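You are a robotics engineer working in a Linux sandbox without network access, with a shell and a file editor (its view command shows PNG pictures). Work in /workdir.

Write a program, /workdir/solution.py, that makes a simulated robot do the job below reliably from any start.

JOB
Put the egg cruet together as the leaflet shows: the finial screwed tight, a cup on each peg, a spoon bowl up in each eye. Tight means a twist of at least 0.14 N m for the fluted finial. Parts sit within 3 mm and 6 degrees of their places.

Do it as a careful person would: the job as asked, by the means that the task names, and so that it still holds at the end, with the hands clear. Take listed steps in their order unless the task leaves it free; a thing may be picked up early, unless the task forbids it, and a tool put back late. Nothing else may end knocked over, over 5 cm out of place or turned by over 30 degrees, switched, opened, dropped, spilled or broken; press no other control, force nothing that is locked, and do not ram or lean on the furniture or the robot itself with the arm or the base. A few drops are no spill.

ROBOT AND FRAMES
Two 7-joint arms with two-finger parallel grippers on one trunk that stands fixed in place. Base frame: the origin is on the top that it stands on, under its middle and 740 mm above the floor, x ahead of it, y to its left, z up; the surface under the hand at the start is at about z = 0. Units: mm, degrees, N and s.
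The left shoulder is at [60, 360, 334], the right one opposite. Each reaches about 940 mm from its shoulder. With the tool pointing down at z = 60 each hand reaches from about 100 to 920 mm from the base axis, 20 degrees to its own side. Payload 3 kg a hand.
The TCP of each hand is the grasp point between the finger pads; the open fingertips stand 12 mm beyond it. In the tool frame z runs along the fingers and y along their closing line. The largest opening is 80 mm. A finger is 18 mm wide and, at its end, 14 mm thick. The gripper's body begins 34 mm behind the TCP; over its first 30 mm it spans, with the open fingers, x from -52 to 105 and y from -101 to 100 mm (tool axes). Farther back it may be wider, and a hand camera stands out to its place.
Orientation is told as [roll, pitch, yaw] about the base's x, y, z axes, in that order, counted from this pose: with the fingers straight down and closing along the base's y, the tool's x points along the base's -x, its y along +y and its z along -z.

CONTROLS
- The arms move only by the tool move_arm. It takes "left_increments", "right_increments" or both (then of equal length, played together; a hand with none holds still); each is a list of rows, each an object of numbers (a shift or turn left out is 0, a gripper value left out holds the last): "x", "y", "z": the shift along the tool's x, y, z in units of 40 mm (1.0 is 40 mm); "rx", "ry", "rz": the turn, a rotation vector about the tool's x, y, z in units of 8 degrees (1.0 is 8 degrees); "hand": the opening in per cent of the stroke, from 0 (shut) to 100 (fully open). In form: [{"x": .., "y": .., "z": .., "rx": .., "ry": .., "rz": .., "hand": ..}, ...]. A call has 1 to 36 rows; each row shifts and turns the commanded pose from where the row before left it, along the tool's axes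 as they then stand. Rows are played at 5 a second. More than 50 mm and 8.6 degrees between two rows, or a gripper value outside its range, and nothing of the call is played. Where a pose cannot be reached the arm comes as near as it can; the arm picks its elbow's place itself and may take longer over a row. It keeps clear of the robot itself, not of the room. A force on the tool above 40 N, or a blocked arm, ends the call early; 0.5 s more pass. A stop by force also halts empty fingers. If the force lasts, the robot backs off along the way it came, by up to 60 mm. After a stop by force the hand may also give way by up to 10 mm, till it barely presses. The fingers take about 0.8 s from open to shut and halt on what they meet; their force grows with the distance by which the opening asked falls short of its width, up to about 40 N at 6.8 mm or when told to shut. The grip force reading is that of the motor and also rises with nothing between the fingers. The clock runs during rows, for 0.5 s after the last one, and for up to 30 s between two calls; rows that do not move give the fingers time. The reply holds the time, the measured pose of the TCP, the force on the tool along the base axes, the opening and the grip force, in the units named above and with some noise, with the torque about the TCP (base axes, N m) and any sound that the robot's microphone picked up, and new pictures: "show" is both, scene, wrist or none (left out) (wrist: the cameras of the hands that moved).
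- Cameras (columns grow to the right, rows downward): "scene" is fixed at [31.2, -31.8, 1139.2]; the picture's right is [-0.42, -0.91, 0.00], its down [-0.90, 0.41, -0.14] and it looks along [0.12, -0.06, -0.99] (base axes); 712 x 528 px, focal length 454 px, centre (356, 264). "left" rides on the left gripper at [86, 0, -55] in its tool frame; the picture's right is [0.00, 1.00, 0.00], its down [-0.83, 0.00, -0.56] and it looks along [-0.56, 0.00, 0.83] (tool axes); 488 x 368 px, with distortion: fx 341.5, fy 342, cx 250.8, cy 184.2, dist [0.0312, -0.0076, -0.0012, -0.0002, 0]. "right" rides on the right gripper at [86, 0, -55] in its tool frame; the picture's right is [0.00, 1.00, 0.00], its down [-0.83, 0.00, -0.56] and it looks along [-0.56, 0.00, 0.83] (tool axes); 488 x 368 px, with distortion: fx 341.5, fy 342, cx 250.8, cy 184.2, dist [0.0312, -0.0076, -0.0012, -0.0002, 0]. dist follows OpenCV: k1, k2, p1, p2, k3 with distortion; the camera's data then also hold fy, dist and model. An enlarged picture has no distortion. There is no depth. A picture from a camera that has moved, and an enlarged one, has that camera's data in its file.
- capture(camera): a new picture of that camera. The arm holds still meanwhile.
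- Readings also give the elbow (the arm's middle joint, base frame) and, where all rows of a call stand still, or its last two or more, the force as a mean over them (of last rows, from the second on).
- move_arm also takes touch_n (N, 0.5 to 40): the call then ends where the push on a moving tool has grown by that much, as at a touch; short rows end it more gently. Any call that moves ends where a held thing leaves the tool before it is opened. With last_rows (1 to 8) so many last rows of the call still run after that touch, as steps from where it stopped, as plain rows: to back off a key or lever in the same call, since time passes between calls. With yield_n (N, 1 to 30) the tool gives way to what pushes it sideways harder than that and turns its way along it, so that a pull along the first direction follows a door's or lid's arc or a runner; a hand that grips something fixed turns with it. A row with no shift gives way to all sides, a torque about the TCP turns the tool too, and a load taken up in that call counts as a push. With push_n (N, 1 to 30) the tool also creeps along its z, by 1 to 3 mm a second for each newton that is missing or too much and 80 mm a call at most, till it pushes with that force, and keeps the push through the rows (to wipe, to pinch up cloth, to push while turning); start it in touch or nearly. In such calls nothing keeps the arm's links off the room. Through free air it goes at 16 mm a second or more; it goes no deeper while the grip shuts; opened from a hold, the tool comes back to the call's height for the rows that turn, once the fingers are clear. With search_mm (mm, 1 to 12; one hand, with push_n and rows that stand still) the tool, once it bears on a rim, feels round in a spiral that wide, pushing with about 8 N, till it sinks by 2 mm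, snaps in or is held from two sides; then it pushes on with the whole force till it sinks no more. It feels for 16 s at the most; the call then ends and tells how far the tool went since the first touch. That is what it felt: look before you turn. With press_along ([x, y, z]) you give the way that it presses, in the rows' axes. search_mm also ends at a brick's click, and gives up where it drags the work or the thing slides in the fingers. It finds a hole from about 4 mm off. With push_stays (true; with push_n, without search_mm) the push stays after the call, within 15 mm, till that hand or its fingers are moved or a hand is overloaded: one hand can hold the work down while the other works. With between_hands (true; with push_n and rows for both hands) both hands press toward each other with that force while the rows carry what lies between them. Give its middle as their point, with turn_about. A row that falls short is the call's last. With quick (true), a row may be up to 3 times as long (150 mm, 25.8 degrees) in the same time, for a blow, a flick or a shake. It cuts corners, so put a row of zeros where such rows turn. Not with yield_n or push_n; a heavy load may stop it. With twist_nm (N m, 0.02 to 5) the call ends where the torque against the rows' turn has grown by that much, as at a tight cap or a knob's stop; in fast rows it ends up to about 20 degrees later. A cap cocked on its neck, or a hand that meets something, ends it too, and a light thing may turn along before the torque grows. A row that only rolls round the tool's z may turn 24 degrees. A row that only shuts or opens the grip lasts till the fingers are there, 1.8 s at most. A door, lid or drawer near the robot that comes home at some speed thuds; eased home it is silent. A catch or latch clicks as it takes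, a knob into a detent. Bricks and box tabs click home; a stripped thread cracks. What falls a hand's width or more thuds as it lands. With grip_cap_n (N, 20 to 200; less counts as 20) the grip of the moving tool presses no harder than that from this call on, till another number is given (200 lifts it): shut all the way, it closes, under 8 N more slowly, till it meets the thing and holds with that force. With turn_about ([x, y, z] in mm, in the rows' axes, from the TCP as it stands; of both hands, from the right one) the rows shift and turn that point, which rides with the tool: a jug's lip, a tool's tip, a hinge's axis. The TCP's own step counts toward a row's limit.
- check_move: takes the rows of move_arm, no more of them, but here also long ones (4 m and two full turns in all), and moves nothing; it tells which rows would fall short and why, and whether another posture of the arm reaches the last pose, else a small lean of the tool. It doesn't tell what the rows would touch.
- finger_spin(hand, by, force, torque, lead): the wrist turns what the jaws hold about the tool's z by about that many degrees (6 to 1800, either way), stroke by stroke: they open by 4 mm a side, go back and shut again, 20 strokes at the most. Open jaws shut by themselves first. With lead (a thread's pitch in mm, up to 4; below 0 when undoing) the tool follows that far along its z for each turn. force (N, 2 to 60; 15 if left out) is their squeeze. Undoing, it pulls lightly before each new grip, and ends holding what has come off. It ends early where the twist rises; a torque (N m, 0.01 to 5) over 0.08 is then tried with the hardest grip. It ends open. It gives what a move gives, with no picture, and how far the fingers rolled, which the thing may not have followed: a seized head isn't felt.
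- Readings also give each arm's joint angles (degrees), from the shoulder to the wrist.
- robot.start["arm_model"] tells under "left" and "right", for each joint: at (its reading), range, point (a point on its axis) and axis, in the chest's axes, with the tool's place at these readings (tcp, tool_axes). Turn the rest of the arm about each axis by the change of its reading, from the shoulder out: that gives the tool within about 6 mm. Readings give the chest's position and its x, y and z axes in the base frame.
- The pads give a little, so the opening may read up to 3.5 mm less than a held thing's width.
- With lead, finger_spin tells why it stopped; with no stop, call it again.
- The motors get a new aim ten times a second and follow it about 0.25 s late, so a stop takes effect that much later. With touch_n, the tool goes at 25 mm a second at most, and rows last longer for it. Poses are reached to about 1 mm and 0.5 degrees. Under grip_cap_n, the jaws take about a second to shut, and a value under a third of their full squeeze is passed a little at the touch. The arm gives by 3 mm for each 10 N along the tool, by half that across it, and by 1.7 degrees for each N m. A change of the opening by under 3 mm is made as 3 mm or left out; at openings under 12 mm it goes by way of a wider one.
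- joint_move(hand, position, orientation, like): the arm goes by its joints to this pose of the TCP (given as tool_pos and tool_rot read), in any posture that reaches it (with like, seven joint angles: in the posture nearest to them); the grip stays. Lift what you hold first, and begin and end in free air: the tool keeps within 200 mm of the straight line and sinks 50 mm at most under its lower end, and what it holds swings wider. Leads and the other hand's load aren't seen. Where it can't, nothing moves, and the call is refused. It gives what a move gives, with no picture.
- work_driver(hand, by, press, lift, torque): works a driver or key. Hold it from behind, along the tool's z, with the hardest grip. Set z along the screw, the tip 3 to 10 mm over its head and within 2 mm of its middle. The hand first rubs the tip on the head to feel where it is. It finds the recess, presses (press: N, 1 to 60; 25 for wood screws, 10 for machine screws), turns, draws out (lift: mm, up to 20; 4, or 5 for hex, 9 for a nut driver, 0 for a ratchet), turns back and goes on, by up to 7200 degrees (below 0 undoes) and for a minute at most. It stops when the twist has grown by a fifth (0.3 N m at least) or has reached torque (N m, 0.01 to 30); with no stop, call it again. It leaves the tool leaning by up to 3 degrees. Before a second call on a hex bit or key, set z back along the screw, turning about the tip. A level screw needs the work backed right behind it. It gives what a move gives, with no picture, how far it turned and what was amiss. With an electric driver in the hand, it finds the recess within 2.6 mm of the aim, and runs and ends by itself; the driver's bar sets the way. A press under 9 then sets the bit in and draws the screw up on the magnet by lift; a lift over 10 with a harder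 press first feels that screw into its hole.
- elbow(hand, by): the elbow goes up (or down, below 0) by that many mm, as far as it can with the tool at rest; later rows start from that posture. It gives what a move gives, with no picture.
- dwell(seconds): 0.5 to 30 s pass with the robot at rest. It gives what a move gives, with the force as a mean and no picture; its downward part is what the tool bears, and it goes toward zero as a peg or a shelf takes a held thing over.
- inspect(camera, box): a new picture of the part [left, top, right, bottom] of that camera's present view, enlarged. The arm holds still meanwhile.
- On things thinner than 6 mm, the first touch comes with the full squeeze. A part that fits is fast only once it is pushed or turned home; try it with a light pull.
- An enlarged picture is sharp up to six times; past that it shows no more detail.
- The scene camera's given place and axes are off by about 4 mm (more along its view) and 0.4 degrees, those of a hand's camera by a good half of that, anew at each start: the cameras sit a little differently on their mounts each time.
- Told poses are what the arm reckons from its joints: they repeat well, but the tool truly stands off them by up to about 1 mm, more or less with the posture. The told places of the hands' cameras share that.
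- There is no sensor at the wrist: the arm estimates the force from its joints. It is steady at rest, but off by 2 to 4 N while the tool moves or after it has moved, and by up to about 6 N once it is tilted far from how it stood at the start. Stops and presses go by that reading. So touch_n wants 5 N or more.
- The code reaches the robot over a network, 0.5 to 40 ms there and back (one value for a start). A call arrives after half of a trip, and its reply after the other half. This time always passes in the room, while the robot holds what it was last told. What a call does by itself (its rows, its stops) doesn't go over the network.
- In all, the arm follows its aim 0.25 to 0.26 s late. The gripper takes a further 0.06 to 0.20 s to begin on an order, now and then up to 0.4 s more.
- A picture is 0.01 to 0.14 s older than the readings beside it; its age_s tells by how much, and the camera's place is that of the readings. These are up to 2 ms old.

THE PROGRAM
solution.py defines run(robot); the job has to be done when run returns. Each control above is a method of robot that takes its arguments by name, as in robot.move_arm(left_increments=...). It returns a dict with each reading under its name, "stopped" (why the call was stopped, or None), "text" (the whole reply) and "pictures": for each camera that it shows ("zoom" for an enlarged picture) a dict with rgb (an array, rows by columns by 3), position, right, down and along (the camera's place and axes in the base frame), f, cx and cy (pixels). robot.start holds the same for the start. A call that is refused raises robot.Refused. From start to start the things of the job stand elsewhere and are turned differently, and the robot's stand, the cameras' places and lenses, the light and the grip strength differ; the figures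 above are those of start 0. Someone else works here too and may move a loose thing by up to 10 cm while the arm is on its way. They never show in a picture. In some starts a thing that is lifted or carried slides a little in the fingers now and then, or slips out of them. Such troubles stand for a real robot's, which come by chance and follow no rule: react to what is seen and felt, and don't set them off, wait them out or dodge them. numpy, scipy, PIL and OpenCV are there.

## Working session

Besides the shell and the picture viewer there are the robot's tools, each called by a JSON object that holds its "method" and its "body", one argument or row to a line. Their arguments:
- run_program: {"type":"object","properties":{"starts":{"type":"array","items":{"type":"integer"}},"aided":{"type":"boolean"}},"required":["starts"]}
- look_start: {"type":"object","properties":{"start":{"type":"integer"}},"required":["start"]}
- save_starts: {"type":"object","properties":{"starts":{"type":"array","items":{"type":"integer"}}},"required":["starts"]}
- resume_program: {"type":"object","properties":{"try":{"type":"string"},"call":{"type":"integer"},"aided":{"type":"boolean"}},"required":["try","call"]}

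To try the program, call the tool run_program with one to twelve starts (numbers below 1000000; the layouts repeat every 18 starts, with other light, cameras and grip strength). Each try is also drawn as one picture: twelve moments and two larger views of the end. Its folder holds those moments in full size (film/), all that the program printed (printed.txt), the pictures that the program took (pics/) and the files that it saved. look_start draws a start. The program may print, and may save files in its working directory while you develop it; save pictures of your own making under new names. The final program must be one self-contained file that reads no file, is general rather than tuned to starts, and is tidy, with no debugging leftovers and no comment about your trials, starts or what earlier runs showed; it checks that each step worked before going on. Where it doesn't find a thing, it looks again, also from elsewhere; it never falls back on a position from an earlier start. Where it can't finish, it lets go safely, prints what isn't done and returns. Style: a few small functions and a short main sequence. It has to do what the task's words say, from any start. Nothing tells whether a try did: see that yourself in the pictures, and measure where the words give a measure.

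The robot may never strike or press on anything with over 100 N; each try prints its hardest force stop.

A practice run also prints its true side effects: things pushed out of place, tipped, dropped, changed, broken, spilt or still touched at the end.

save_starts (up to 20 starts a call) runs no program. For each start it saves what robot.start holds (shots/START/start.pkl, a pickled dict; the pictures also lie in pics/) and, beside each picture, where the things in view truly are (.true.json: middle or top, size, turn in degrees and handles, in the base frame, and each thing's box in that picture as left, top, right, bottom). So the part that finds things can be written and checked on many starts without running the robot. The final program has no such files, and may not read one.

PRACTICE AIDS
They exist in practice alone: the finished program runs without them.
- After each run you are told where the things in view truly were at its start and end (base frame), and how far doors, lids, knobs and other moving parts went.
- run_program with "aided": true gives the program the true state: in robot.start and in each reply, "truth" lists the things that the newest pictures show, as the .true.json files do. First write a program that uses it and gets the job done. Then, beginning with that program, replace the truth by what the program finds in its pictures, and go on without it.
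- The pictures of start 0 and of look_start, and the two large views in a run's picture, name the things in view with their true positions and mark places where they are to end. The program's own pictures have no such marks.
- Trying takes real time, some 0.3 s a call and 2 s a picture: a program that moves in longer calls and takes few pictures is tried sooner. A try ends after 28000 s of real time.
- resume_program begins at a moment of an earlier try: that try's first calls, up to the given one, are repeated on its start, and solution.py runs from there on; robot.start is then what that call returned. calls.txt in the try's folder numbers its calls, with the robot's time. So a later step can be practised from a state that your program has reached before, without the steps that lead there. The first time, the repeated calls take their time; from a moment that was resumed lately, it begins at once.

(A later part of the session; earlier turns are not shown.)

{"method": "run_program", "body": {
  "starts": [29,36]
}}

```text
start 29: the program ran to its end; ended at 912 s after 441 calls; force stops 0; side effects: none; picture: runs/024_start29/film.png
truly, at the start (base frame, mm): spoon rest middle [450.0, 140.0, 24.0], turned -90.0 degrees; cream column middle [327.0, 188.0, 29.0], turned -159.0 degrees; spoon carrier middle [450.0, -180.0, 17.0], turned -90.0 degrees; black collar middle [268.0, 375.0, 16.0], turned -136.0 degrees; plated egg cup middle [219.0, 159.0, 36.0], turned 39.0 degrees; egg spoon middle [254.0, -265.0, 65.0], turned -90.0 degrees; plated egg cup middle [136.0, 104.0, 27.0], turned 3.0 degrees; egg spoon middle [254.0, -315.0, 65.0], turned -90.0 degrees; plated egg cup middle [357.0, 295.0, 36.0], turned -148.0 degrees; egg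 spoon middle [254.0, -365.0, 65.0], turned -90.0 degrees; plated egg cup middle [549.0, 306.0, 19.0], turned 91.0 degrees; egg spoon middle [314.0, -266.0, 65.0], turned -90.0 degrees; plated egg cup middle [440.0, 235.0, 36.0], turned -90.0 degrees; egg spoon middle [314.0, -315.0, 65.0], turned -90.0 degrees; plated egg cup middle [459.0, 336.0, 36.0], turned 172.0 degrees; egg spoon middle [314.0, -365.0, 65.0], turned -90.0 degrees
truly, at the end (base frame, mm): spoon rest middle [450.0, 140.0, 24.0], turned -90.0 degrees; cream column middle [327.0, 188.0, 29.0], turned -159.0 degrees; spoon carrier middle [450.0, -180.0, 17.0], turned -90.0 degrees; black collar middle [268.0, 375.0, 16.0], turned -136.0 degrees; plated egg cup middle [219.0, 159.0, 36.0], turned 39.0 degrees; egg spoon middle [254.0, -265.0, 65.0], turned -90.0 degrees; plated egg cup middle [136.0, 104.0, 27.0], turned 3.0 degrees; egg spoon middle [254.0, -315.0, 65.0], turned -90.0 degrees; plated egg cup middle [357.0, 295.0, 36.0], turned -148.0 degrees; egg spoon middle [254.0, -365.0, 65.0], turned -90.0 degrees; plated egg cup middle [549.0, 306.0, 19.0], turned 91.0 degrees; egg spoon middle [314.0, -266.0, 65.0], turned -90.0 degrees; plated egg cup middle [440.0, 235.0, 36.0], turned -90.0 degrees; egg spoon middle [314.0, -315.0, 65.0], turned -90.0 degrees; plated egg cup middle [459.0, 336.0, 36.0], turned 172.0 degrees; egg spoon middle [314.0, -365.0, 65.0], turned -90.0 degrees
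rest: no loose rest was found
rest: the rest has gone from its place
rest: no loose rest was found
rest: no loose rest was found
rest: the rest has gone from its place
rest: no loose rest was found
rest: no loose rest was found
Not done: a rest is not in its place

start 36: the program ran to its end; ended at 599 s after 312 calls; force stops 0; side effects: none; picture: runs/024_start36/film.png
truly, at the start (base frame, mm): spoon rest middle [450.0, 40.0, 24.0], turned -90.0 degrees; cream column middle [356.0, 79.0, 29.0], turned 113.0 degrees; spoon carrier middle [442.0, -339.0, 17.0], turned -66.0 degrees; plated egg cup middle [273.0, 243.0, 36.0], turned 65.0 degrees; egg spoon middle [254.0, -365.0, 65.0], turned -90.0 degrees; plated egg cup middle [130.0, 158.0, 27.0], turned 52.0 degrees; egg spoon middle [254.0, -415.0, 65.0], turned -90.0 degrees; plated egg cup middle [438.0, 218.0, 36.0], turned -117.0 degrees; egg spoon middle [254.0, -465.0, 65.0], turned -90.0 degrees; plated egg cup middle [546.0, 272.0, 19.0], turned 4.0 degrees; egg spoon middle [314.0, -366.0, 65.0], turned -90.0 degrees; plated egg cup middle [481.0, 121.0, 36.0], turned 83.0 degrees; egg spoon middle [314.0, -415.0, 65.0], turned -90.0 degrees; plated egg cup middle [364.0, 200.0, 36.0], turned 132.0 degrees; egg spoon middle [314.0, -465.0, 65.0], turned -90.0 degrees; fluted finial middle [365.0, -329.0, 22.0], turned 37.0 degrees
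truly, at the end (base frame, mm): spoon rest middle [356.0, -120.0, 40.0], turned -60.0 degrees; cream column middle [355.0, -121.0, 75.0], turned 120.0 degrees; spoon carrier middle [438.0, -341.0, 17.0], turned -66.0 degrees; plated egg cup middle [273.0, 243.0, 36.0], turned 65.0 degrees; egg spoon middle [254.0, -365.0, 65.0], turned -90.0 degrees; plated egg cup middle [130.0, 158.0, 27.0], turned 52.0 degrees; egg spoon middle [254.0, -415.0, 65.0], turned -90.0 degrees; plated egg cup middle [438.0, 218.0, 36.0], turned -117.0 degrees; egg spoon middle [254.0, -465.0, 65.0], turned -90.0 degrees; plated egg cup middle [546.0, 272.0, 19.0], turned 4.0 degrees; egg spoon middle [314.0, -366.0, 65.0], turned -90.0 degrees; plated egg cup middle [481.0, 121.0, 36.0], turned 83.0 degrees; egg spoon middle [314.0, -415.0, 65.0], turned -90.0 degrees; plated egg cup middle [364.0, 200.0, 36.0], turned 132.0 degrees; egg spoon middle [314.0, -465.0, 65.0], turned -90.0 degrees; fluted finial middle [368.0, -327.0, 22.0], turned 29.0 degrees
rest: no loose rest was found
carrier: the right hand did not get through: stopped in row 3 (right hand): the force on the tool changed by as much as was asked; the commanded pose now lies on the row's line, as far along as the tool got
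carrier: the right hand did not get through: stopped in row 3 (right hand): the force on the tool changed by as much as was asked; the commanded pose now lies on the row's line, as far along as the tool got
carrier: the right hand did not get through: stopped in row 3 (right hand): the force on the tool changed by as much as was asked; the commanded pose now lies on the row's line, as far along as the tool got
carrier: the right hand did not get through: stopped in row 3 (right hand): the force on the tool changed by as much as was asked; the commanded pose now lies on the row's line, as far along as the tool got
carrier: the right hand did not get through: stopped in row 3 (right hand): the force on the tool changed by as much as was asked; the commanded pose now lies on the row's line, as far along as the tool got
carrier: the right hand did not get through: stopped in row 3 (right hand): the force on the tool changed by as much as was asked; the commanded pose now lies on the row's line, as far along as the tool got
carrier: the right hand did not get through: stopped in row 3 (right hand): the force on the tool changed by as much as was asked; the commanded pose now lies on the row's line, as far along as the tool got
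Not done: a carrier is not in its place
```

```bash
cd /workdir
cut -c1-190 runs/024_start36/log.txt | head -52; echo; cut -c1-150 runs/024_start29/log.txt | head -32
```

```text
[7 14s]   find_stand stand d [   6.  -120.8   12.5   -0.     0.     0. ] share 0.63 shown 1.00 ev 673 (356.0 -120.8 21.5) ln 0.0
[7 14s]   find_stand board d [  0.5  -3.9 -11.3  -0.   -0.   -0.1] share 0.74 shown 0.52 ev 505 (356.4 -124.7 10.2) ln 0.0
[16 34s] calibrate [1.1 0.5 6.2 0.1 0.2 0.1] (355.9 -120.1 9.0) ln 0.0 cpu 3
[31 72s] calibrate [-1.7  2.   7.6  0.  -0.1  0. ] (354.7 -120.3 9.0) ln 0.0 cpu 3
[35 86s]   find_leaflet leaflet d [-40.6   5.4   0.    0.    0.1   1.6] share 0.82 shown 0.47 ev 268 (534.7 -115.0 0.0) ln 0.1
[39 97s]   find_leaflet leaflet d [-40.7   3.2   0.    0.    0.5   1.5] share 0.75 shown 0.47 ev 473 (534.6 -117.2 0.0) ln 0.5
[44 109s] identify [ 436. -350.] -> ('carrier', [442.5, -339.6, 17.0], 0) cpu 2
[45 109s] identify [ 373. -345.] -> ('finial', [366.3, -329.4, 21.5], 90) cpu 2
[53 129s] identify [346.  65.] -> ('column', [354.3, 76.3, 29.0], 0) cpu 2
[54 129s] identify [133. 132.] -> ('cup', [130.4, 154.2, 26.9], 0) cpu 2
[58 139s] identify [273. 249.] -> ('cup', [272.2, 242.5, 36.0], 0) cpu 2
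[59 139s] identify [104. 235.] -> ('collar', [97.5, 233.6, 7.0], 0) cpu 2
[60 139s] identify [371. 203.] -> ('cup', [362.5, 199.8, 36.0], 0) cpu 2
[65 152s] identify [521. 264.] -> ('cup', [544.9, 271.4, 19.1], 81) cpu 2
[67 152s] identify [474. 116.] -> ('cup', [480.7, 121.4, 36.0], 0) cpu 2
[68 152s] identify [434. 215.] -> ('cup', [438.1, 217.8, 36.0], 0) cpu 2
[101 221s] !! rest: no loose rest was found
[136 294s] identify [449.  38.] -> ('rest', [450.4, 39.4, 24.1], 0) cpu 2
[147 323s] choose_plan rest [450.  39.  24.] left cost 3.3 | (450 37 45) yaw -90 tilt 51 -> (356 -122 61) yaw -60 tilt 52 cpu 1
[148 323s]   sight rest d [-0.7  0.9 -0.1 -0.   0.   0. ] share 0.63 shown 0.76 ev 173 (449.8 40.3 9.0) ln 0.0
[156 335s] take gap 17.5 cpu 0
[160 341s]   usual d [ 0.5  0.   0.5 -0.   0.5 -0. ] share 0.52 ev 79
[160 341s]   measure_hold rest d [0.5 0.3 0.6 0.2 0.5 0.3] share 0.54 shown 0.58 ev 89 (354.5 -119.6 152.6) ln 0.3
[164 347s]   * move_arm stopped in row 6 (left hand): the force on the tool changed by as much as was asked; the commanded pose now li  [356.3, -122.8, 158.0] F [1.4, -0.8, -2.6] gap 17.5
[165 348s]   * move_arm stopped in row 3 (left hand): the force on the tool changed by as much as was asked; the commanded pose now li  [356.7, -122.5, 152.2] F [0.0, 1.8, -0.5] gap 17.5
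[166 350s]   * move_arm stopped in row 5 (left hand): the force on the tool changed by as much as was asked; the commanded pose now li  [356.4, -122.6, 135.4] F [-0.7, 1.9, -2.3] gap 17.5
[167 352s]   * move_arm stopped in row 9 (left hand): the force on the tool changed by as much as was asked; the commanded pose now li  [356.7, -122.7, 100.8] F [-2.2, 4.0, -2.7] gap 17.5
[167 352s] lower False dz 39.4 cpu 0
[172 357s]   usual d [-0.1 -0.   0.6  0.1 -0.5  0.1] share 0.46 ev 49
[172 357s]   measure_hold rest d [0.  0.3 0.3 0.1 2.  0.3] share 0.56 shown 0.57 ev 94 (354.5 -118.6 152.6) ln 2.2
[176 364s]   * move_arm stopped in row 10 (left hand): the force on the tool changed by as much as was asked; the commanded pose now l  [356.6, -122.4, 140.9] F [0.6, 0.3, -2.0] gap 17.5
[177 365s]   * move_arm stopped in row 2 (left hand): the force on the tool changed by as much as was asked; the commanded pose now li  [356.6, -122.5, 140.7] F [-2.7, 2.5, -1.7] gap 17.5
[178 369s]   * move_arm stopped in row 18 (left hand): the force on the tool changed by as much as was asked; the commanded pose now l  [356.8, -122.2, 60.9] F [1.7, 0.2, 0.6] gap 17.5
[178 369s] lower True dz -0.6 cpu 0
[182 374s]   check_seated rest d [-1.  -0.4  0.9 -0.4  0.1 -0.1] share 0.53 shown 0.79 ev 113 (354.4 -119.6 26.4) ln 0.4
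[188 387s] choose_plan column [354.  76.  29.] left cost 0.9 | (355 74 32) yaw -60 tilt 51 -> (356 -122 79) yaw -60 tilt 52 cpu 1
[189 387s]   sight column d [ 1.   3.3 -0.  -0.   0.   0. ] share 0.83 shown 1.00 ev 86 (355.4 79.7 9.0) ln 0.0
[196 398s] take gap 21.4 cpu 0
[200 404s]   usual d [-0.3  0.1  0.2 -0.  -0.1  0. ] share 0.68 ev 27
[200 404s]   measure_hold column d [-1.2  0.4  0.9  0.  -0.3  0.2] share 0.89 shown 0.54 ev 47 (356.0 -120.9 150.7) ln 0.3
[202 407s]   * move_arm stopped in row 8 (left hand): the force on the tool changed by as much as was asked; the commanded pose now li  [356.7, -121.9, 140.5] F [2.5, -0.1, -0.5] gap 20.9
[203 408s]   * move_arm stopped in row 2 (left hand): the force on the tool changed by as much as was asked; the commanded pose now li  [356.5, -122.1, 139.5] F [0.8, -2.4, -0.5] gap 20.9
[204 409s]   * move_arm stopped in row 3 (left hand): the force on the tool changed by as much as was asked; the commanded pose now li  [356.5, -121.7, 136.7] F [-0.4, 1.3, -0.9] gap 20.9
[205 410s]   * move_arm stopped in row 2 (left hand): the force on the tool changed by as much as was asked; the commanded pose now li  [356.5, -121.8, 135.5] F [1.4, 0.3, -2.2] gap 20.9
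[205 410s] lower False dz 54.7 cpu 0
[210 415s]   usual d [0.2 0.  0.1 0.  0.8 0. ] share 0.89 ev 45
[210 415s]   measure_hold column d [0.2 0.  0.1 0.  0.9 0. ] share 0.89 shown 0.54 ev 45 (355.2 -121.1 153.1) ln 1.1
[214 420s]   * move_arm stopped in row 4 (left hand): the force on the tool changed by as much as was asked; the commanded pose now li  [356.1, -123.2, 159.2] F [1.5, -1.4, -0.7] gap 20.9
[216 434s] lower True dz -2.0 cpu 0
[220 438s]   check_seated column d [-0.3 -0.6 -0.6 -0.1  0.1  0. ] share 0.73 shown 1.00 ev 67 (354.6 -120.2 54.9) ln 0.1
[231 469s] choose_plan carrier [ 442. -340.   17.] right cost 6.0 | (443 -339 24) yaw 23 tilt 11 -> (355 -119 110) yaw 59 tilt 11 cpu 0
[232 469s]   sight carrier d [-0.4 -0.  -0.1 -0.   0.  -0. ] share 0.48 shown 1.00 ev 131 (442.1 -339.7 8.9) ln 0.0

[5 11s]   find_stand stand d [  1.4 -19.3  12.2  -0.    0.   -0. ] share 0.55 shown 1.00 ev 451 (351.4 -19.3 21.2) ln 0.0
[5 11s]   find_stand board d [  0.   -0.  -10.9   0.   -0.   -0. ] share 0.66 shown 0.57 ev 456 (351.4 -19.3 10.2) ln 0.0
[15 33s] calibrate [ 0.8  1.7  5.7 -0.1 -0.1 -0. ] (354.3 -19.9 9.0) ln 0.0 cpu 3
[30 70s] calibrate [ 0.1 -1.   3.5  0.1 -0.1 -0. ] (355.0 -19.0 9.0) ln 0.0 cpu 3
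[34 84s]   find_leaflet leaflet d [-42.8 -11.4  -0.    0.    0.2   0.6] share 0.75 shown 0.50 ev 242 (531.8 -30.9 -0.0) ln 0.2
[38 94s]   find_leaflet leaflet d [-43.1 -13.6   0.    0.    0.4   0.6] share 0.75 shown 0.48 ev 475 (531.5 -33.1 0.0) ln 0.4
[43 107s] identify [ 444. -192.] -> ('carrier', [450.7, -179.6, 17.0], 0) cpu 2
[44 107s] identify [ 361. -186.] -> ('finial', [356.4, -179.4, 29.0], 0) cpu 2
[58 141s] identify [212. 138.] -> ('cup', [219.2, 158.3, 36.0], 0) cpu 2
[60 141s] identify [107.  96.] -> ('cup', [136.5, 104.6, 27.0], 0) cpu 2
[67 158s] identify [365. 300.] -> ('cup', [355.1, 295.8, 36.0], 0) cpu 2
[68 158s] identify [263. 374.] -> ('collar', [267.2, 375.2, 16.0], 0) cpu 2
[75 173s] identify [527. 302.] -> ('cup', [547.6, 307.5, 19.2], 84) cpu 2
[76 173s] identify [317. 176.] -> ('column', [327.4, 191.3, 29.0], 0) cpu 2
[77 173s] identify [456. 341.] -> ('cup', [458.7, 337.3, 36.0], 0) cpu 2
[79 173s] identify [431. 248.] -> ('cup', [439.5, 237.4, 36.0], 0) cpu 2
[83 190s] drop [('cup', [548.0, 307.0, 19.0])] cpu 0
[84 190s] identify [533. 287.] -> ('cup', [549.5, 303.4, 19.2], 84) cpu 2
[110 250s] drop [('column', [327.0, 191.0, 29.0])] cpu 0
[123 273s] drop [('cup', [549.0, 303.0, 19.0])] cpu 0
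[124 273s] identify [526. 301.] -> ('cup', [547.3, 307.1, 19.2], 84) cpu 2
[125 273s] identify [318. 175.] -> ('column', [327.2, 190.7, 29.0], 0) cpu 2
[130 286s] drop [('cup', [547.0, 307.0, 19.0])] cpu 0
[131 286s] identify [533. 286.] -> ('cup', [549.1, 303.3, 19.2], 84) cpu 2
[136 286s] !! rest: no loose rest was found
[171 366s] identify [449. 140.] -> ('rest', [449.9, 141.6, 24.1], 0) cpu 2
[179 392s] drop [('rest', [450.0, 142.0, 24.0])] cpu 0
[185 392s] !! rest: the rest has gone from its place
[204 436s] drop [('column', [327.0, 191.0, 29.0])] cpu 0
[205 436s] identify [334. 189.] -> ('column', [325.2, 187.6, 29.0], 0) cpu 2
[235 482s] !! rest: no loose rest was found
[251 533s] drop [('finial', [356.0, -179.0, 29.0])] cpu 0
```

```bash
cd /workdir && cat build.sh && wc -l src/* dev/* && cat src/a_head.py src/b_shape.py src/c_parts.py
```

```text
#!/bin/bash
# usage: build.sh [extra files]; src/*.py then the extras
cd /workdir; cat src/*.py "$@" > solution.py; python3 -m py_compile solution.py
   79 src/a_head.py
   84 src/b_shape.py
   64 src/c_parts.py
  115 src/d_view.py
  101 src/e_fit.py
  217 src/f_arm.py
   80 src/g_scene.py
  148 src/h_plan.py
   72 src/i_find.py
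  123 src/j_cell.py
  189 src/k_hands.py
  122 src/l_job.py
   25 dev/common.py
   29 dev/data.py
   65 dev/debug.py
    2 dev/lay.py
    2 dev/layout.py
   13 dev/m3.py
   22 dev/mech1.py
   44 dev/mech2.py
   12 dev/offline.py
    2 dev/sub.py
   38 dev/survey0.py
   34 dev/survey1.py
   15 dev/truthscene.py
 1697 total
"""Assemble the egg cruet: rest, column, carrier, collar, finial, six cups, six spoons.

Things are found by matching the outlines of their shapes to the edges in the hand cameras' pictures.
Grasps and arm postures are chosen against a model of what was seen. Poses are 4 x 4 matrices, lengths mm.
"""
from contextlib import suppress
from itertools import product

import cv2
import numpy as np
from scipy.optimize import least_squares
from scipy.spatial import ConvexHull, cKDTree
from scipy.spatial.transform import Rotation

UP = np.array([0.0, 0.0, 1.0])


class Trouble(Exception):
    """A step did not work; it may be tried anew."""


# ---------------------------------------------------------------- poses

def pose(position=(0, 0, 0), rotation=np.eye(3)):
    result = np.eye(4)
    result[:3, :3], result[:3, 3] = rotation, position
    return result


def turn(axis, degrees):
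    return pose(rotation=Rotation.from_euler(axis, degrees, degrees=True).as_matrix())


def shift(x=0.0, y=0.0, z=0.0):
    return pose((x, y, z))


def raised(frame, height):
    return shift(z=height) @ frame


def twist(vector):
    """The pose of a shift (mm) and a rotation vector (degrees)."""
    return pose(vector[:3], Rotation.from_rotvec(vector[3:], degrees=True).as_matrix())


def untwist(frame):
    return np.r_[frame[:3, 3], Rotation.from_matrix(frame[:3, :3]).as_rotvec(degrees=True)]


def inverse(frame):
    return pose(-frame[:3, :3].T @ frame[:3, 3], frame[:3, :3].T)


def apply(frame, points):
    return np.asarray(points, float) @ frame[:3, :3].T + frame[:3, 3]


def unit(vectors):
    return vectors / (np.linalg.norm(vectors, axis=-1, keepdims=True) + 1e-12)


def heading(vector):
    return np.degrees(np.arctan2(vector[1], vector[0]))


def lean(frame):
    """Degrees between a frame's z and the vertical."""
    return np.degrees(np.arccos(np.clip(frame[2, 2], -1, 1)))


def wrap(degrees, period=360.0):
    return (degrees + period / 2) % period - period / 2


def apart(a, b):
    return np.linalg.norm(a[:3, 3] - b[:3, 3])


# ---------------------------------------------------------------- shapes

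def spread(corners, spacing):
    """Evenly spaced points and directions along a polyline."""
    points, directions = [], []
    for a, b in zip(corners[:-1], corners[1:]):
        count = max(1, round(np.linalg.norm(b - a) / spacing))
        points.append(a + (np.arange(count)[:, None] + 0.5) / count * (b - a))
        directions.append(np.tile(unit(b - a), (count, 1)))
    return np.vstack(points), np.vstack(directions)


def ring(radius, spacing):
    """Unit vectors toward evenly spaced points on a level circle."""
    angles = np.linspace(0, 2 * np.pi, max(8, round(2 * np.pi * radius / spacing)), endpoint=False)
    return np.c_[np.cos(angles), np.sin(angles), 0 * angles]


class Lathe:
    """A solid of revolution about an upright axis; its profile (radius, height) runs counter-clockwise."""
    CELL = 0.2

    def __init__(self, profile, at=(0, 0), smooth=()):
        self.profile, self.at, self.smooth = np.array(profile, float), np.array([*at, 0.0]), smooth
        cells = np.round((self.profile + [0, 2]) / self.CELL).astype(np.int32)
        solid = np.zeros(cells.max(0)[::-1] + 8, np.uint8)
        cv2.fillPoly(solid, [cells], 1)
        self.solid = cv2.erode(solid, np.ones((5, 5), np.uint8)) > 0

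    def contains(self, points):
        radius = np.hypot(points[..., 0] - self.at[0], points[..., 1] - self.at[1])
        rows = np.clip((points[..., 2] + 2) / self.CELL + 0.5, 0, self.solid.shape[0] - 1).astype(int)
        return self.solid[rows, np.minimum(radius / self.CELL + 0.5, self.solid.shape[1] - 1).astype(int)]

    def skin(self, spacing):
        levels = np.vstack([self.profile, spread(self.profile, spacing)[0]])
        return np.vstack([self.at + radius * ring(radius, spacing) + height * UP for radius, height in levels])

    def edges(self, eye, spacing):
        """Its creases, and its silhouette as seen from the eye; smooth creases show only as part of that."""
        eye, sides = eye - self.at, np.roll(self.profile, -1, 0) - self.profile
        for index, (radius, height) in enumerate(self.profile):
            outward = ring(radius, spacing)
            facing = [dz * (outward @ eye - radius) > dr * (eye[2] - height) for dr, dz in sides[[index - 1, index]]]
            outward = outward[((facing[0] != facing[1]) | (index not in self.smooth)) & (radius > 0)]
            yield self.at + radius * outward + height * UP, np.cross(UP, outward)
        for (r0, z0), (r1, z1) in zip(self.profile[:-1], self.profile[1:]):
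            if z1 - z0 > 0.5:
                cosine = (r0 + (r1 - r0) / (z1 - z0) * (eye[2] - z0)) / (np.hypot(*eye[:2]) + 1e-9)
                for side in (-1, 1) if abs(cosine) < 0.98 else ():
                    angle = np.arctan2(eye[1], eye[0]) + side * np.arccos(cosine)
                    out = np.array([np.cos(angle), np.sin(angle), 0])
                    yield spread(self.at + np.array([r0 * out + z0 * UP, r1 * out + z1 * UP]), spacing)


class Shape:
    """Lathes and sharp edges (wires) in a thing's own frame: origin under its middle, z up when it stands."""

    def __init__(self, lathes=(), wires=(), spacing=1.0, faces=(), pieces=None):
        self.lathes, self.wires, self.spacing = lathes, [np.array(w, float) for w in wires], spacing
        self.skin = np.vstack([*(lathe.skin(5) for lathe in lathes), *(spread(w, 5)[0] for w in self.wires), *faces])
        self.hull = self.skin[ConvexHull(self.skin, qhull_options="QJ").vertices]
        self.pieces = pieces or [lathe.skin(5) for lathe in lathes] + self.wires
        self.height, self.radius = self.hull[:, 2].max(), np.hypot(*self.hull[:, :2].T).max()

    def contains(self, points):
        inside = np.zeros(points.shape[:-1], bool)
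        for lathe in self.lathes:
            inside |= lathe.contains(points)
        return inside

    def outline(self, eye, coarseness=1.0):
        """Points and directions of the edges that the shape does not hide from the eye, evenly spaced as seen."""
        spacing = self.spacing * coarseness
        edges = [edge for lathe in self.lathes for edge in lathe.edges(eye, spacing)]
        edges += [spread(wire, spacing) for wire in self.wires]
        points, directions = (np.vstack(column) for column in zip(*edges))
        rays = unit(eye - points)
        seen = np.diff(np.floor(np.cumsum(np.sqrt(np.abs(1 - (rays * directions).sum(1) ** 2)))), prepend=0) > 0
        steps = np.arange(0.8, np.hypot(self.height, 2 * self.radius) if self.lathes else 0, 1.5)
        seen[seen] = ~self.contains(points[seen, None] + steps[:, None] * rays[seen, None]).any(1)
        return points[seen], directions[seen]


def tube(bore, radius, height, chamfer=1.2, at=(0, 0)):
    return Lathe([(bore, chamfer), (bore + chamfer, 0), (radius, 0), (radius, height), (bore + chamfer, height),
                  (bore, height - chamfer)], at)


def pin(radius, foot, top, at=(0, 0)):
    return Lathe([(0, foot), (radius, foot), (radius, top - 1), (radius - 1, top), (0, top)], at, smooth=(2,))


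def rectangle(x0, x1, y0, y1, z):
    return [(x0, y0, z), (x1, y0, z), (x1, y1, z), (x0, y1, z), (x0, y0, z)]


def bowl_rim(scale, depth):
    angles = np.radians(np.arange(-75, 256, 15))
    return np.c_[depth + 0 * angles, 9.7 * scale * np.cos(angles), 97 + 14 * scale * np.sin(angles)]


def flutes():
    """The edges of the finial's twelve ribs."""
    star = ring(1, np.pi / 12) * np.resize([11.8, 12.9], (24, 1))
    ribs = [(rib + 14 * UP, rib + 27 * UP, 1.8 * unit(rib) + 40 * UP) for rib in star[1::2]]
    return ribs + [np.vstack([star, star[:1]]) + height * UP for height in (14, 27)]


def leaflet_line(*corners):
    """A line on the leaflet's face, given as (sideways, share of the way up)."""
    return [(135 * up, side, 265 * up) for side, up in corners]


BOARD_TOP, BOARD_HALF, RACK_TOP = 9.0, (150, 400), 35.0
TRAY_FLOOR, PEG_TOP, ROD_TOP, DISH_FLOOR = 16.5, 31.7, 128.0, 20.0
PEGS = [turn("z", 30 + 60 * k) @ shift(x=75) for k in range(6)]
EYES = [turn("z", 60 * k) @ shift(x=29.8) for k in range(6)]
RACKS = [(-111, -91, -360, -230), (-51, -31, -360, -230)]
COUNTS = {"rest": 1, "column": 1, "carrier": 1, "collar": 1, "finial": 1, "cup": 6, "spoon": 6}
RACK_HOLES = [shift(x, y) for x in (-41, -101) for y in (-245, -295, -345)]
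SHAPES = {
    "stand": Shape([Lathe([(0, 10.4), (104.6, 10.4), (104.6, 20.5), (98.4, 20.5), (98.4, TRAY_FLOOR),
                           (0, TRAY_FLOOR)]),
                    pin(3.85, TRAY_FLOOR, ROD_TOP), *[pin(3.25, TRAY_FLOOR, PEG_TOP, peg[:2, 3]) for peg in PEGS]],
                   spacing=1.5),
    "rest": Shape([Lathe([(4.4, 1.3), (5.7, 0), (16, 0), (16, 5), (9, 5), (9, 17), (38.2, 17), (38.2, 25), (35, 25),
                          (35, DISH_FLOOR), (9.3, DISH_FLOOR), (9.3, 30), (4.4, 30)], smooth=(1, 4, 5, 6, 10))]),
    "column": Shape([Lathe([(4.4, 1.1), (5.5, 0), (9.3, 0), (9.3, 4), (7.8, 7.5), (11.4, 14), (11.4, 26), (7.8, 32.5),
                            (9.3, 36), (9.3, 40), (5.5, 40), (4.4, 38.9)], smooth=range(1, 11))], spacing=0.7),
    "carrier": Shape([tube(4.4, 9.4, 16), *[tube(2.8, 5.6, 16, at=eye[:2, 3]) for eye in EYES]],
                     [apply(eye, [(-20, y, 12), (-6, y, 12)]) for eye in EYES for y in (-2, 2)]),
    "collar": Shape([tube(4.4, 9.3, 14)], spacing=0.5),
    "finial": Shape([Lathe([(0, 15), (4, 15), (4, 0), (9.45, 0), (9.45, 14), (12.2, 14), (12.2, 27), (1.8, 40),
                            (0, 40)], smooth=(1, 5, 6))], flutes(), spacing=0.7),
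    "cup": Shape([Lathe([(0, 17), (4.2, 17), (4.2, 1.5), (5.7, 0), (16, 0), (16, 4), (7.4, 4), (7.4, 18), (13.5, 23),
                         (20.4, 35), (21.9, 54), (19.2, 54), (18, 35.5), (10.9, 26.2), (0, 26.2)],
                        smooth=(1, 9, 12))]),
    "spoon": Shape([Lathe([(0, 0), (2.35, 0), (2.35, 84), (0, 84)])], [bowl_rim(1, -1.1)], spacing=0.7),
    "board": Shape(wires=[rectangle(-150, 150, -400, 400, 0), *[rectangle(*rack, RACK_TOP) for rack in RACKS]],
                   spacing=5, pieces=[rectangle(*rack, 0) + rectangle(*rack, RACK_TOP) for rack in RACKS]),
    "leaflet": Shape(wires=[leaflet_line((-210, 0), (210, 0), (210, 1), (-210, 1), (-210, 0))], spacing=5,
                     faces=[leaflet_line(*[(side, up) for side in range(-210, 211, 10)])
                            for up in np.linspace(0, 1, 30)],
                     pieces=[rectangle(0, 195, -210, 210, 0) + leaflet_line((-210, 1), (210, 1))]),
}
```

```bash
cd /workdir && cat src/d_view.py src/e_fit.py
```

```text
# ---------------------------------------------------------------- pictures

CHANCE = 0.35


class View:
    """An undistorted picture with its camera and the strength of its edges."""

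    def __init__(self, picture, mount_error=np.eye(4)):
        axes = Rotation.from_matrix(np.array([picture[k] for k in ("right", "down", "along")]).T).as_matrix()
        self.told = pose(picture["position"], axes)
        self.camera = self.told @ mount_error
        self.focal = np.array([picture["f"], picture.get("fy", picture["f"])])
        self.centre = np.array([picture["cx"], picture["cy"]]) - 0.5
        self.rgb = np.ascontiguousarray(picture["rgb"], np.uint8)
        self.size = np.array(self.rgb.shape[1::-1])
        if picture.get("dist") is not None:
            lens = np.array([[self.focal[0], 0, self.centre[0]], [0, self.focal[1], self.centre[1]], [0, 0, 1]])
            maps = cv2.initUndistortRectifyMap(lens, np.array(picture["dist"], float), None, lens, self.size, cv2.CV_32F)
            self.rgb = cv2.remap(self.rgb, *maps, cv2.INTER_LINEAR, borderMode=cv2.BORDER_REPLICATE)
        self.blocked, self.responses = np.zeros(self.rgb.shape[:2], np.uint8), {}
        logs = np.log(cv2.GaussianBlur(self.rgb.astype(np.float32), (0, 0), 0.8) + 20)
        colours = logs @ np.float32([[1 / 3, 1, 0.35], [1 / 3, -1, 0.35], [1 / 3, 0, -0.7]])
        gx, gy = (cv2.Scharr(colours, -1, *axis) / 32 for axis in ((1, 0), (0, 1)))
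        self.tensor = np.dstack([(gx * gx).sum(2), 2 * (gx * gy).sum(2), (gy * gy).sum(2)])
        self.noise = max(np.sqrt(np.percentile(self.tensor[..., 0] + self.tensor[..., 2], 30)), 0.003)

    @property
    def eye(self):
        return self.camera[:3, 3]

    def project(self, points):
        local = (points - self.eye) @ self.camera[:3, :3]
        return local[..., :2] / np.maximum(local[..., 2:], 1.0) * self.focal + self.centre

    def ground(self, pixel, height):
        """Where a pixel's ray meets that height."""
        ray = self.camera[:3, :3] @ [*(pixel - self.centre) / self.focal, 1]
        return self.eye + ray * (height - self.eye[2]) / min(ray[2], -1e-3)

    def scale(self, point):
        """Pixels a millimetre at that point."""
        return self.focal[0] / max((point - self.eye) @ self.camera[:3, 2], 1.0)

    def normals(self, points, directions):
        along = unit(self.project(points + 0.1 * directions) - self.project(points))
        return along[..., ::-1] * [1, -1]

    def shows(self, pixels):
        within = ((pixels >= 7) & (pixels <= self.size - 8)).all(-1)
        column, row = np.moveaxis(np.clip(pixels, 0, self.size - 1).astype(int), -1, 0)
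        return within & (self.blocked[row, column] == 0)

    def block(self, points, grow=0):
        """Disregard what lies behind the convex hull of these points."""
        points = points[(points - self.eye) @ self.camera[:3, 2] > 10]
        if len(points):
            corners = cv2.convexHull(np.clip(self.project(points), -5000, 5000).astype(np.int32))
            cv2.fillConvexPoly(self.blocked, corners, 1)
            cv2.polylines(self.blocked, [corners], True, 1, 1 + 2 * int(grow))

    def busiest(self, window, contrast):
        """The pixel, well inside the picture, round which the most edges run in all directions, and how many do."""
        energy, free = self.tensor[..., 0] + self.tensor[..., 2], cv2.dilate(self.blocked, np.ones((7, 7))) == 0
        sharp = self.tensor * ((energy > contrast ** 2) * free / (energy + 1e-9))[..., None]
        xx, xy, yy = np.moveaxis(cv2.GaussianBlur(sharp, (0, 0), window), -1, 0)
        least = np.pad(((xx + yy - np.hypot(xx - yy, xy)) * free)[25:-25, 25:-25], 25)
        return np.array(np.unravel_index(least.argmax(), least.shape)[::-1]), least.max()

    def strength(self, pixels, normals):
        """How far the contrast across the normals exceeds that along them, in units of the noise."""
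        grid = pixels.astype(np.float32)
        xx, xy, yy = np.moveaxis(cv2.remap(self.tensor, grid[..., 0], grid[..., 1], cv2.INTER_LINEAR), -1, 0)
        across = np.maximum(xx * normals[..., 0] ** 2 + xy * normals[..., 0] * normals[..., 1]
                            + yy * normals[..., 1] ** 2, 0)
        return np.maximum(np.sqrt(across) - 1.5 * np.sqrt(np.maximum(xx + yy - across, 0)), 0) / self.noise

    def response(self, tolerance):
        """For twelve directions of the normal, a map of the trust in an edge within that many pixels."""
        radius = int(np.clip(round(tolerance), 1, 12))
        if radius not in self.responses:
            grid = np.dstack(np.meshgrid(np.arange(self.size[0]), np.arange(self.size[1])))
            disc = cv2.getStructuringElement(cv2.MORPH_ELLIPSE, (2 * radius - 1,) * 2)
            maps = [trust(self.strength(grid, np.array([np.cos(a), np.sin(a)]))) for a in np.arange(12) * np.pi / 12]
            maps = np.array([cv2.GaussianBlur(cv2.dilate(m, disc), (0, 0), 0.5 * radius) for m in maps], np.float32)
            maps[:, ~self.shows(grid)] = CHANCE
            self.responses[radius] = maps
        return self.responses[radius]

    def nearest_edges(self, points, directions, reach):
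        """For each model point: its normal, the pixels to the likeliest edge along it, and that edge's weight."""
        pixels, normals = self.project(points), self.normals(points, directions)
        step = max(0.5, reach / 8)
        offsets = np.arange(-12 * step - 2 * step, 12 * step + 2.5 * step, step)
        profile = self.strength(pixels[:, None] + offsets[:, None] * normals[:, None], normals[:, None])
        before, middle, after = profile[:, :-2], profile[:, 1:-1], profile[:, 2:]
        distance = offsets[1:-1] + step * (before - after) / np.minimum(2 * (before - 2 * middle + after), -1e-6)
        weight = (middle > before) * (middle >= after) * trust(middle) * np.exp(-0.5 * (distance / reach) ** 2)
        best = np.arange(len(points)), weight.argmax(1)
        return normals, np.clip(distance[best], -3 * reach, 3 * reach), weight[best] * self.shows(pixels)


def trust(strength):
    return strength ** 2 / (strength ** 2 + 9)


def edge_equations(view, points, directions, frame, reach):
    """Weighted pixel errors of an outline, and how a small twist of the frame about its origin changes them."""
    normals, errors, weights = view.nearest_edges(points, directions, reach)
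    local, pixels = apply(inverse(frame), points), view.project(points)
    moved = [view.project(apply(frame @ twist(0.01 * axis), local)) for axis in np.eye(6)]
    slopes = np.array([((m - pixels) * normals).sum(1) / 0.01 for m in moved]).T
    return slopes * np.sqrt(weights)[:, None], errors * np.sqrt(weights)




def lattice(spans, steps):
    """All twists on a grid with these half-widths and steps."""
    axes = [np.arange(-np.floor(span / step), np.floor(span / step) + 1) * step for span, step in zip(spans, steps)]
    return np.stack(np.meshgrid(*axes, indexing="ij"), -1).reshape(-1, 6)


def placed_outline(view, shape, frame, coarseness=1.0):
    points, directions = shape.outline(apply(inverse(frame), view.eye), coarseness)
    return apply(frame, points), directions @ frame[:3, :3].T


def rough_scores(view, shape, frame, pivot, twists, tolerance):
    """The evidence for the outline after each twist about the pivot, give or take the tolerance (mm)."""
    points, directions = placed_outline(view, shape, frame, 2)
    length, keep = 2 * shape.spacing * len(points), slice(None, None, 1 + len(points) // 250)
    points, directions = apply(inverse(pivot), points[keep]), directions[keep] @ pivot[:3, :3]
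    response = view.response(tolerance * view.scale(apply(frame, shape.hull.mean(0))))
    turns, index = np.unique(twists[:, 3:], axis=0, return_inverse=True)
    scores = np.zeros(len(twists))
    for number, rotation in enumerate(turns):
        turned, chosen = pivot @ twist(np.r_[0, 0, 0, rotation]), np.flatnonzero(index == number)
        moved = apply(turned, points)
        normals = view.normals(moved, directions @ turned[:3, :3].T)
        bins = np.round(np.arctan2(normals[:, 1], normals[:, 0]) / np.pi * len(response)).astype(int) % len(response)
        for part in np.array_split(chosen, 1 + len(chosen) // 1000):
            pixels = view.project(moved + (twists[part, :3] @ pivot[:3, :3].T)[:, None])
            pixels = np.clip(pixels + 0.5, 0, view.size - 1).astype(int)
            scores[part] = response[bins, pixels[..., 1], pixels[..., 0]].mean(1)
    return (scores - CHANCE) * length


class Fit:
    """A frame, the share of its outline that is in view, the share of that met by edges, and the evidence in mm."""

    def __init__(self, views, shape, frame, tolerance=0.3):
        met, shown, count = 0.0, 0.0, 1e-6
        for view in views:
            points, directions = placed_outline(view, shape, frame)
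            met += view.nearest_edges(points, directions, max(1.0, tolerance * view.scale(points.mean(0))))[2].sum()
            shown, count = shown + view.shows(view.project(points)).sum(), count + len(points)
        self.frame, self.shown, self.share = frame, shown / count, met / max(shown, 1)
        self.evidence = (met - CHANCE * shown) * shape.spacing


def refine(views, shape, frame, pivot, slack, start=np.zeros(6), reach=1.0):
    """Fit a twist about the pivot to the edges, held back by its slack (mm, degrees)."""
    current = np.array(start, float)
    relative, stiffness = inverse(pivot) @ frame, 1 / np.square(np.maximum(slack, 1e-3))
    for round_, shrink in enumerate((1, 1, 0.7, 0.5, 0.35, 0.25, 0.15, 0.15)):
        moved = pivot @ twist(current)
        if round_ in (0, 3):
            outlines = [shape.outline(apply(inverse(moved @ relative), view.eye)) for view in views]
        normal, right = np.diag(stiffness), -stiffness * current
        for view, (points, directions) in zip(views, outlines):
            points, directions = apply(moved @ relative, points), directions @ (moved @ relative)[:3, :3].T
            scale = view.scale(points.mean(0))
            slopes, errors = edge_equations(view, points, directions, moved, max(1.0, reach * shrink * scale))
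            trusted = 0.2 / (0.5 + 0.15 * scale) ** 2
            normal, right = normal + trusted * slopes.T @ slopes, right + trusted * slopes.T @ errors
        current = untwist(twist(current) @ twist(np.linalg.solve(normal, right)))
    return Fit(views, shape, pivot @ twist(current) @ relative)


def peaks(twists, scores, separation, count):
    """The best twists that differ from each other by more than the separation."""
    scores, found = scores.copy(), []
    while len(found) < count and scores.max() > -np.inf:
        found.append(twists[scores.argmax()])
        scores[(np.abs(twists - found[-1]) <= separation).all(1)] = -np.inf
    return found


def locate(views, shape, frame, pivot, spans, slack, step=0.8, tries=3):
    """The best fit after a search within the spans (mm, degrees) about the pivot."""
    arm = np.linalg.norm(apply(inverse(pivot) @ frame, shape.hull), axis=1).max()
    steps = np.r_[[step] * 3, [np.degrees(1.5 * step / arm)] * 3]
    twists = lattice(spans, steps)
    scores = sum(rough_scores(view, shape, frame, pivot, twists, 0.7 * step) for view in views)
    starts = peaks(twists, scores, 2.5 * steps, tries)
    return max((refine(views, shape, frame, pivot, slack, start, step) for start in starts), key=lambda f: f.evidence)


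def calibrate(views, stand):
    """A hand camera's error on its mount and the stand's frame, from views of the stand from several sides."""
    fits = [locate([view], SHAPES["stand"], stand, stand, (14, 14, 16, 0, 0, 0), (20, 20, 20, 0.5, 0.5, 1), 2.0, 5)
            for view in views]
    fits = [(view, fit.frame) for view, fit in zip(views, fits) if fit.share > 0.4]
    if len(fits) < 3:
        raise Trouble("the stand was not seen well enough to set up the camera")

    def misfit(x):
        centre = shift(x[6], x[7]) @ stand @ shift(z=60)
        gaps = [untwist(inverse(centre) @ view.told @ twist(x[:6]) @ inverse(view.camera) @ seen @ shift(z=60))[:5]
                for view, seen in fits]
        return np.r_[x / [3, 3, 6, 0.3, 0.3, 0.3, 50, 50], np.ravel(gaps / np.array([0.3, 0.3, 0.6, 0.3, 0.3]))]

    solution = least_squares(misfit, np.zeros(8), loss="soft_l1", f_scale=2).x
    return twist(solution[:6]), shift(*solution[6:]) @ stand
```

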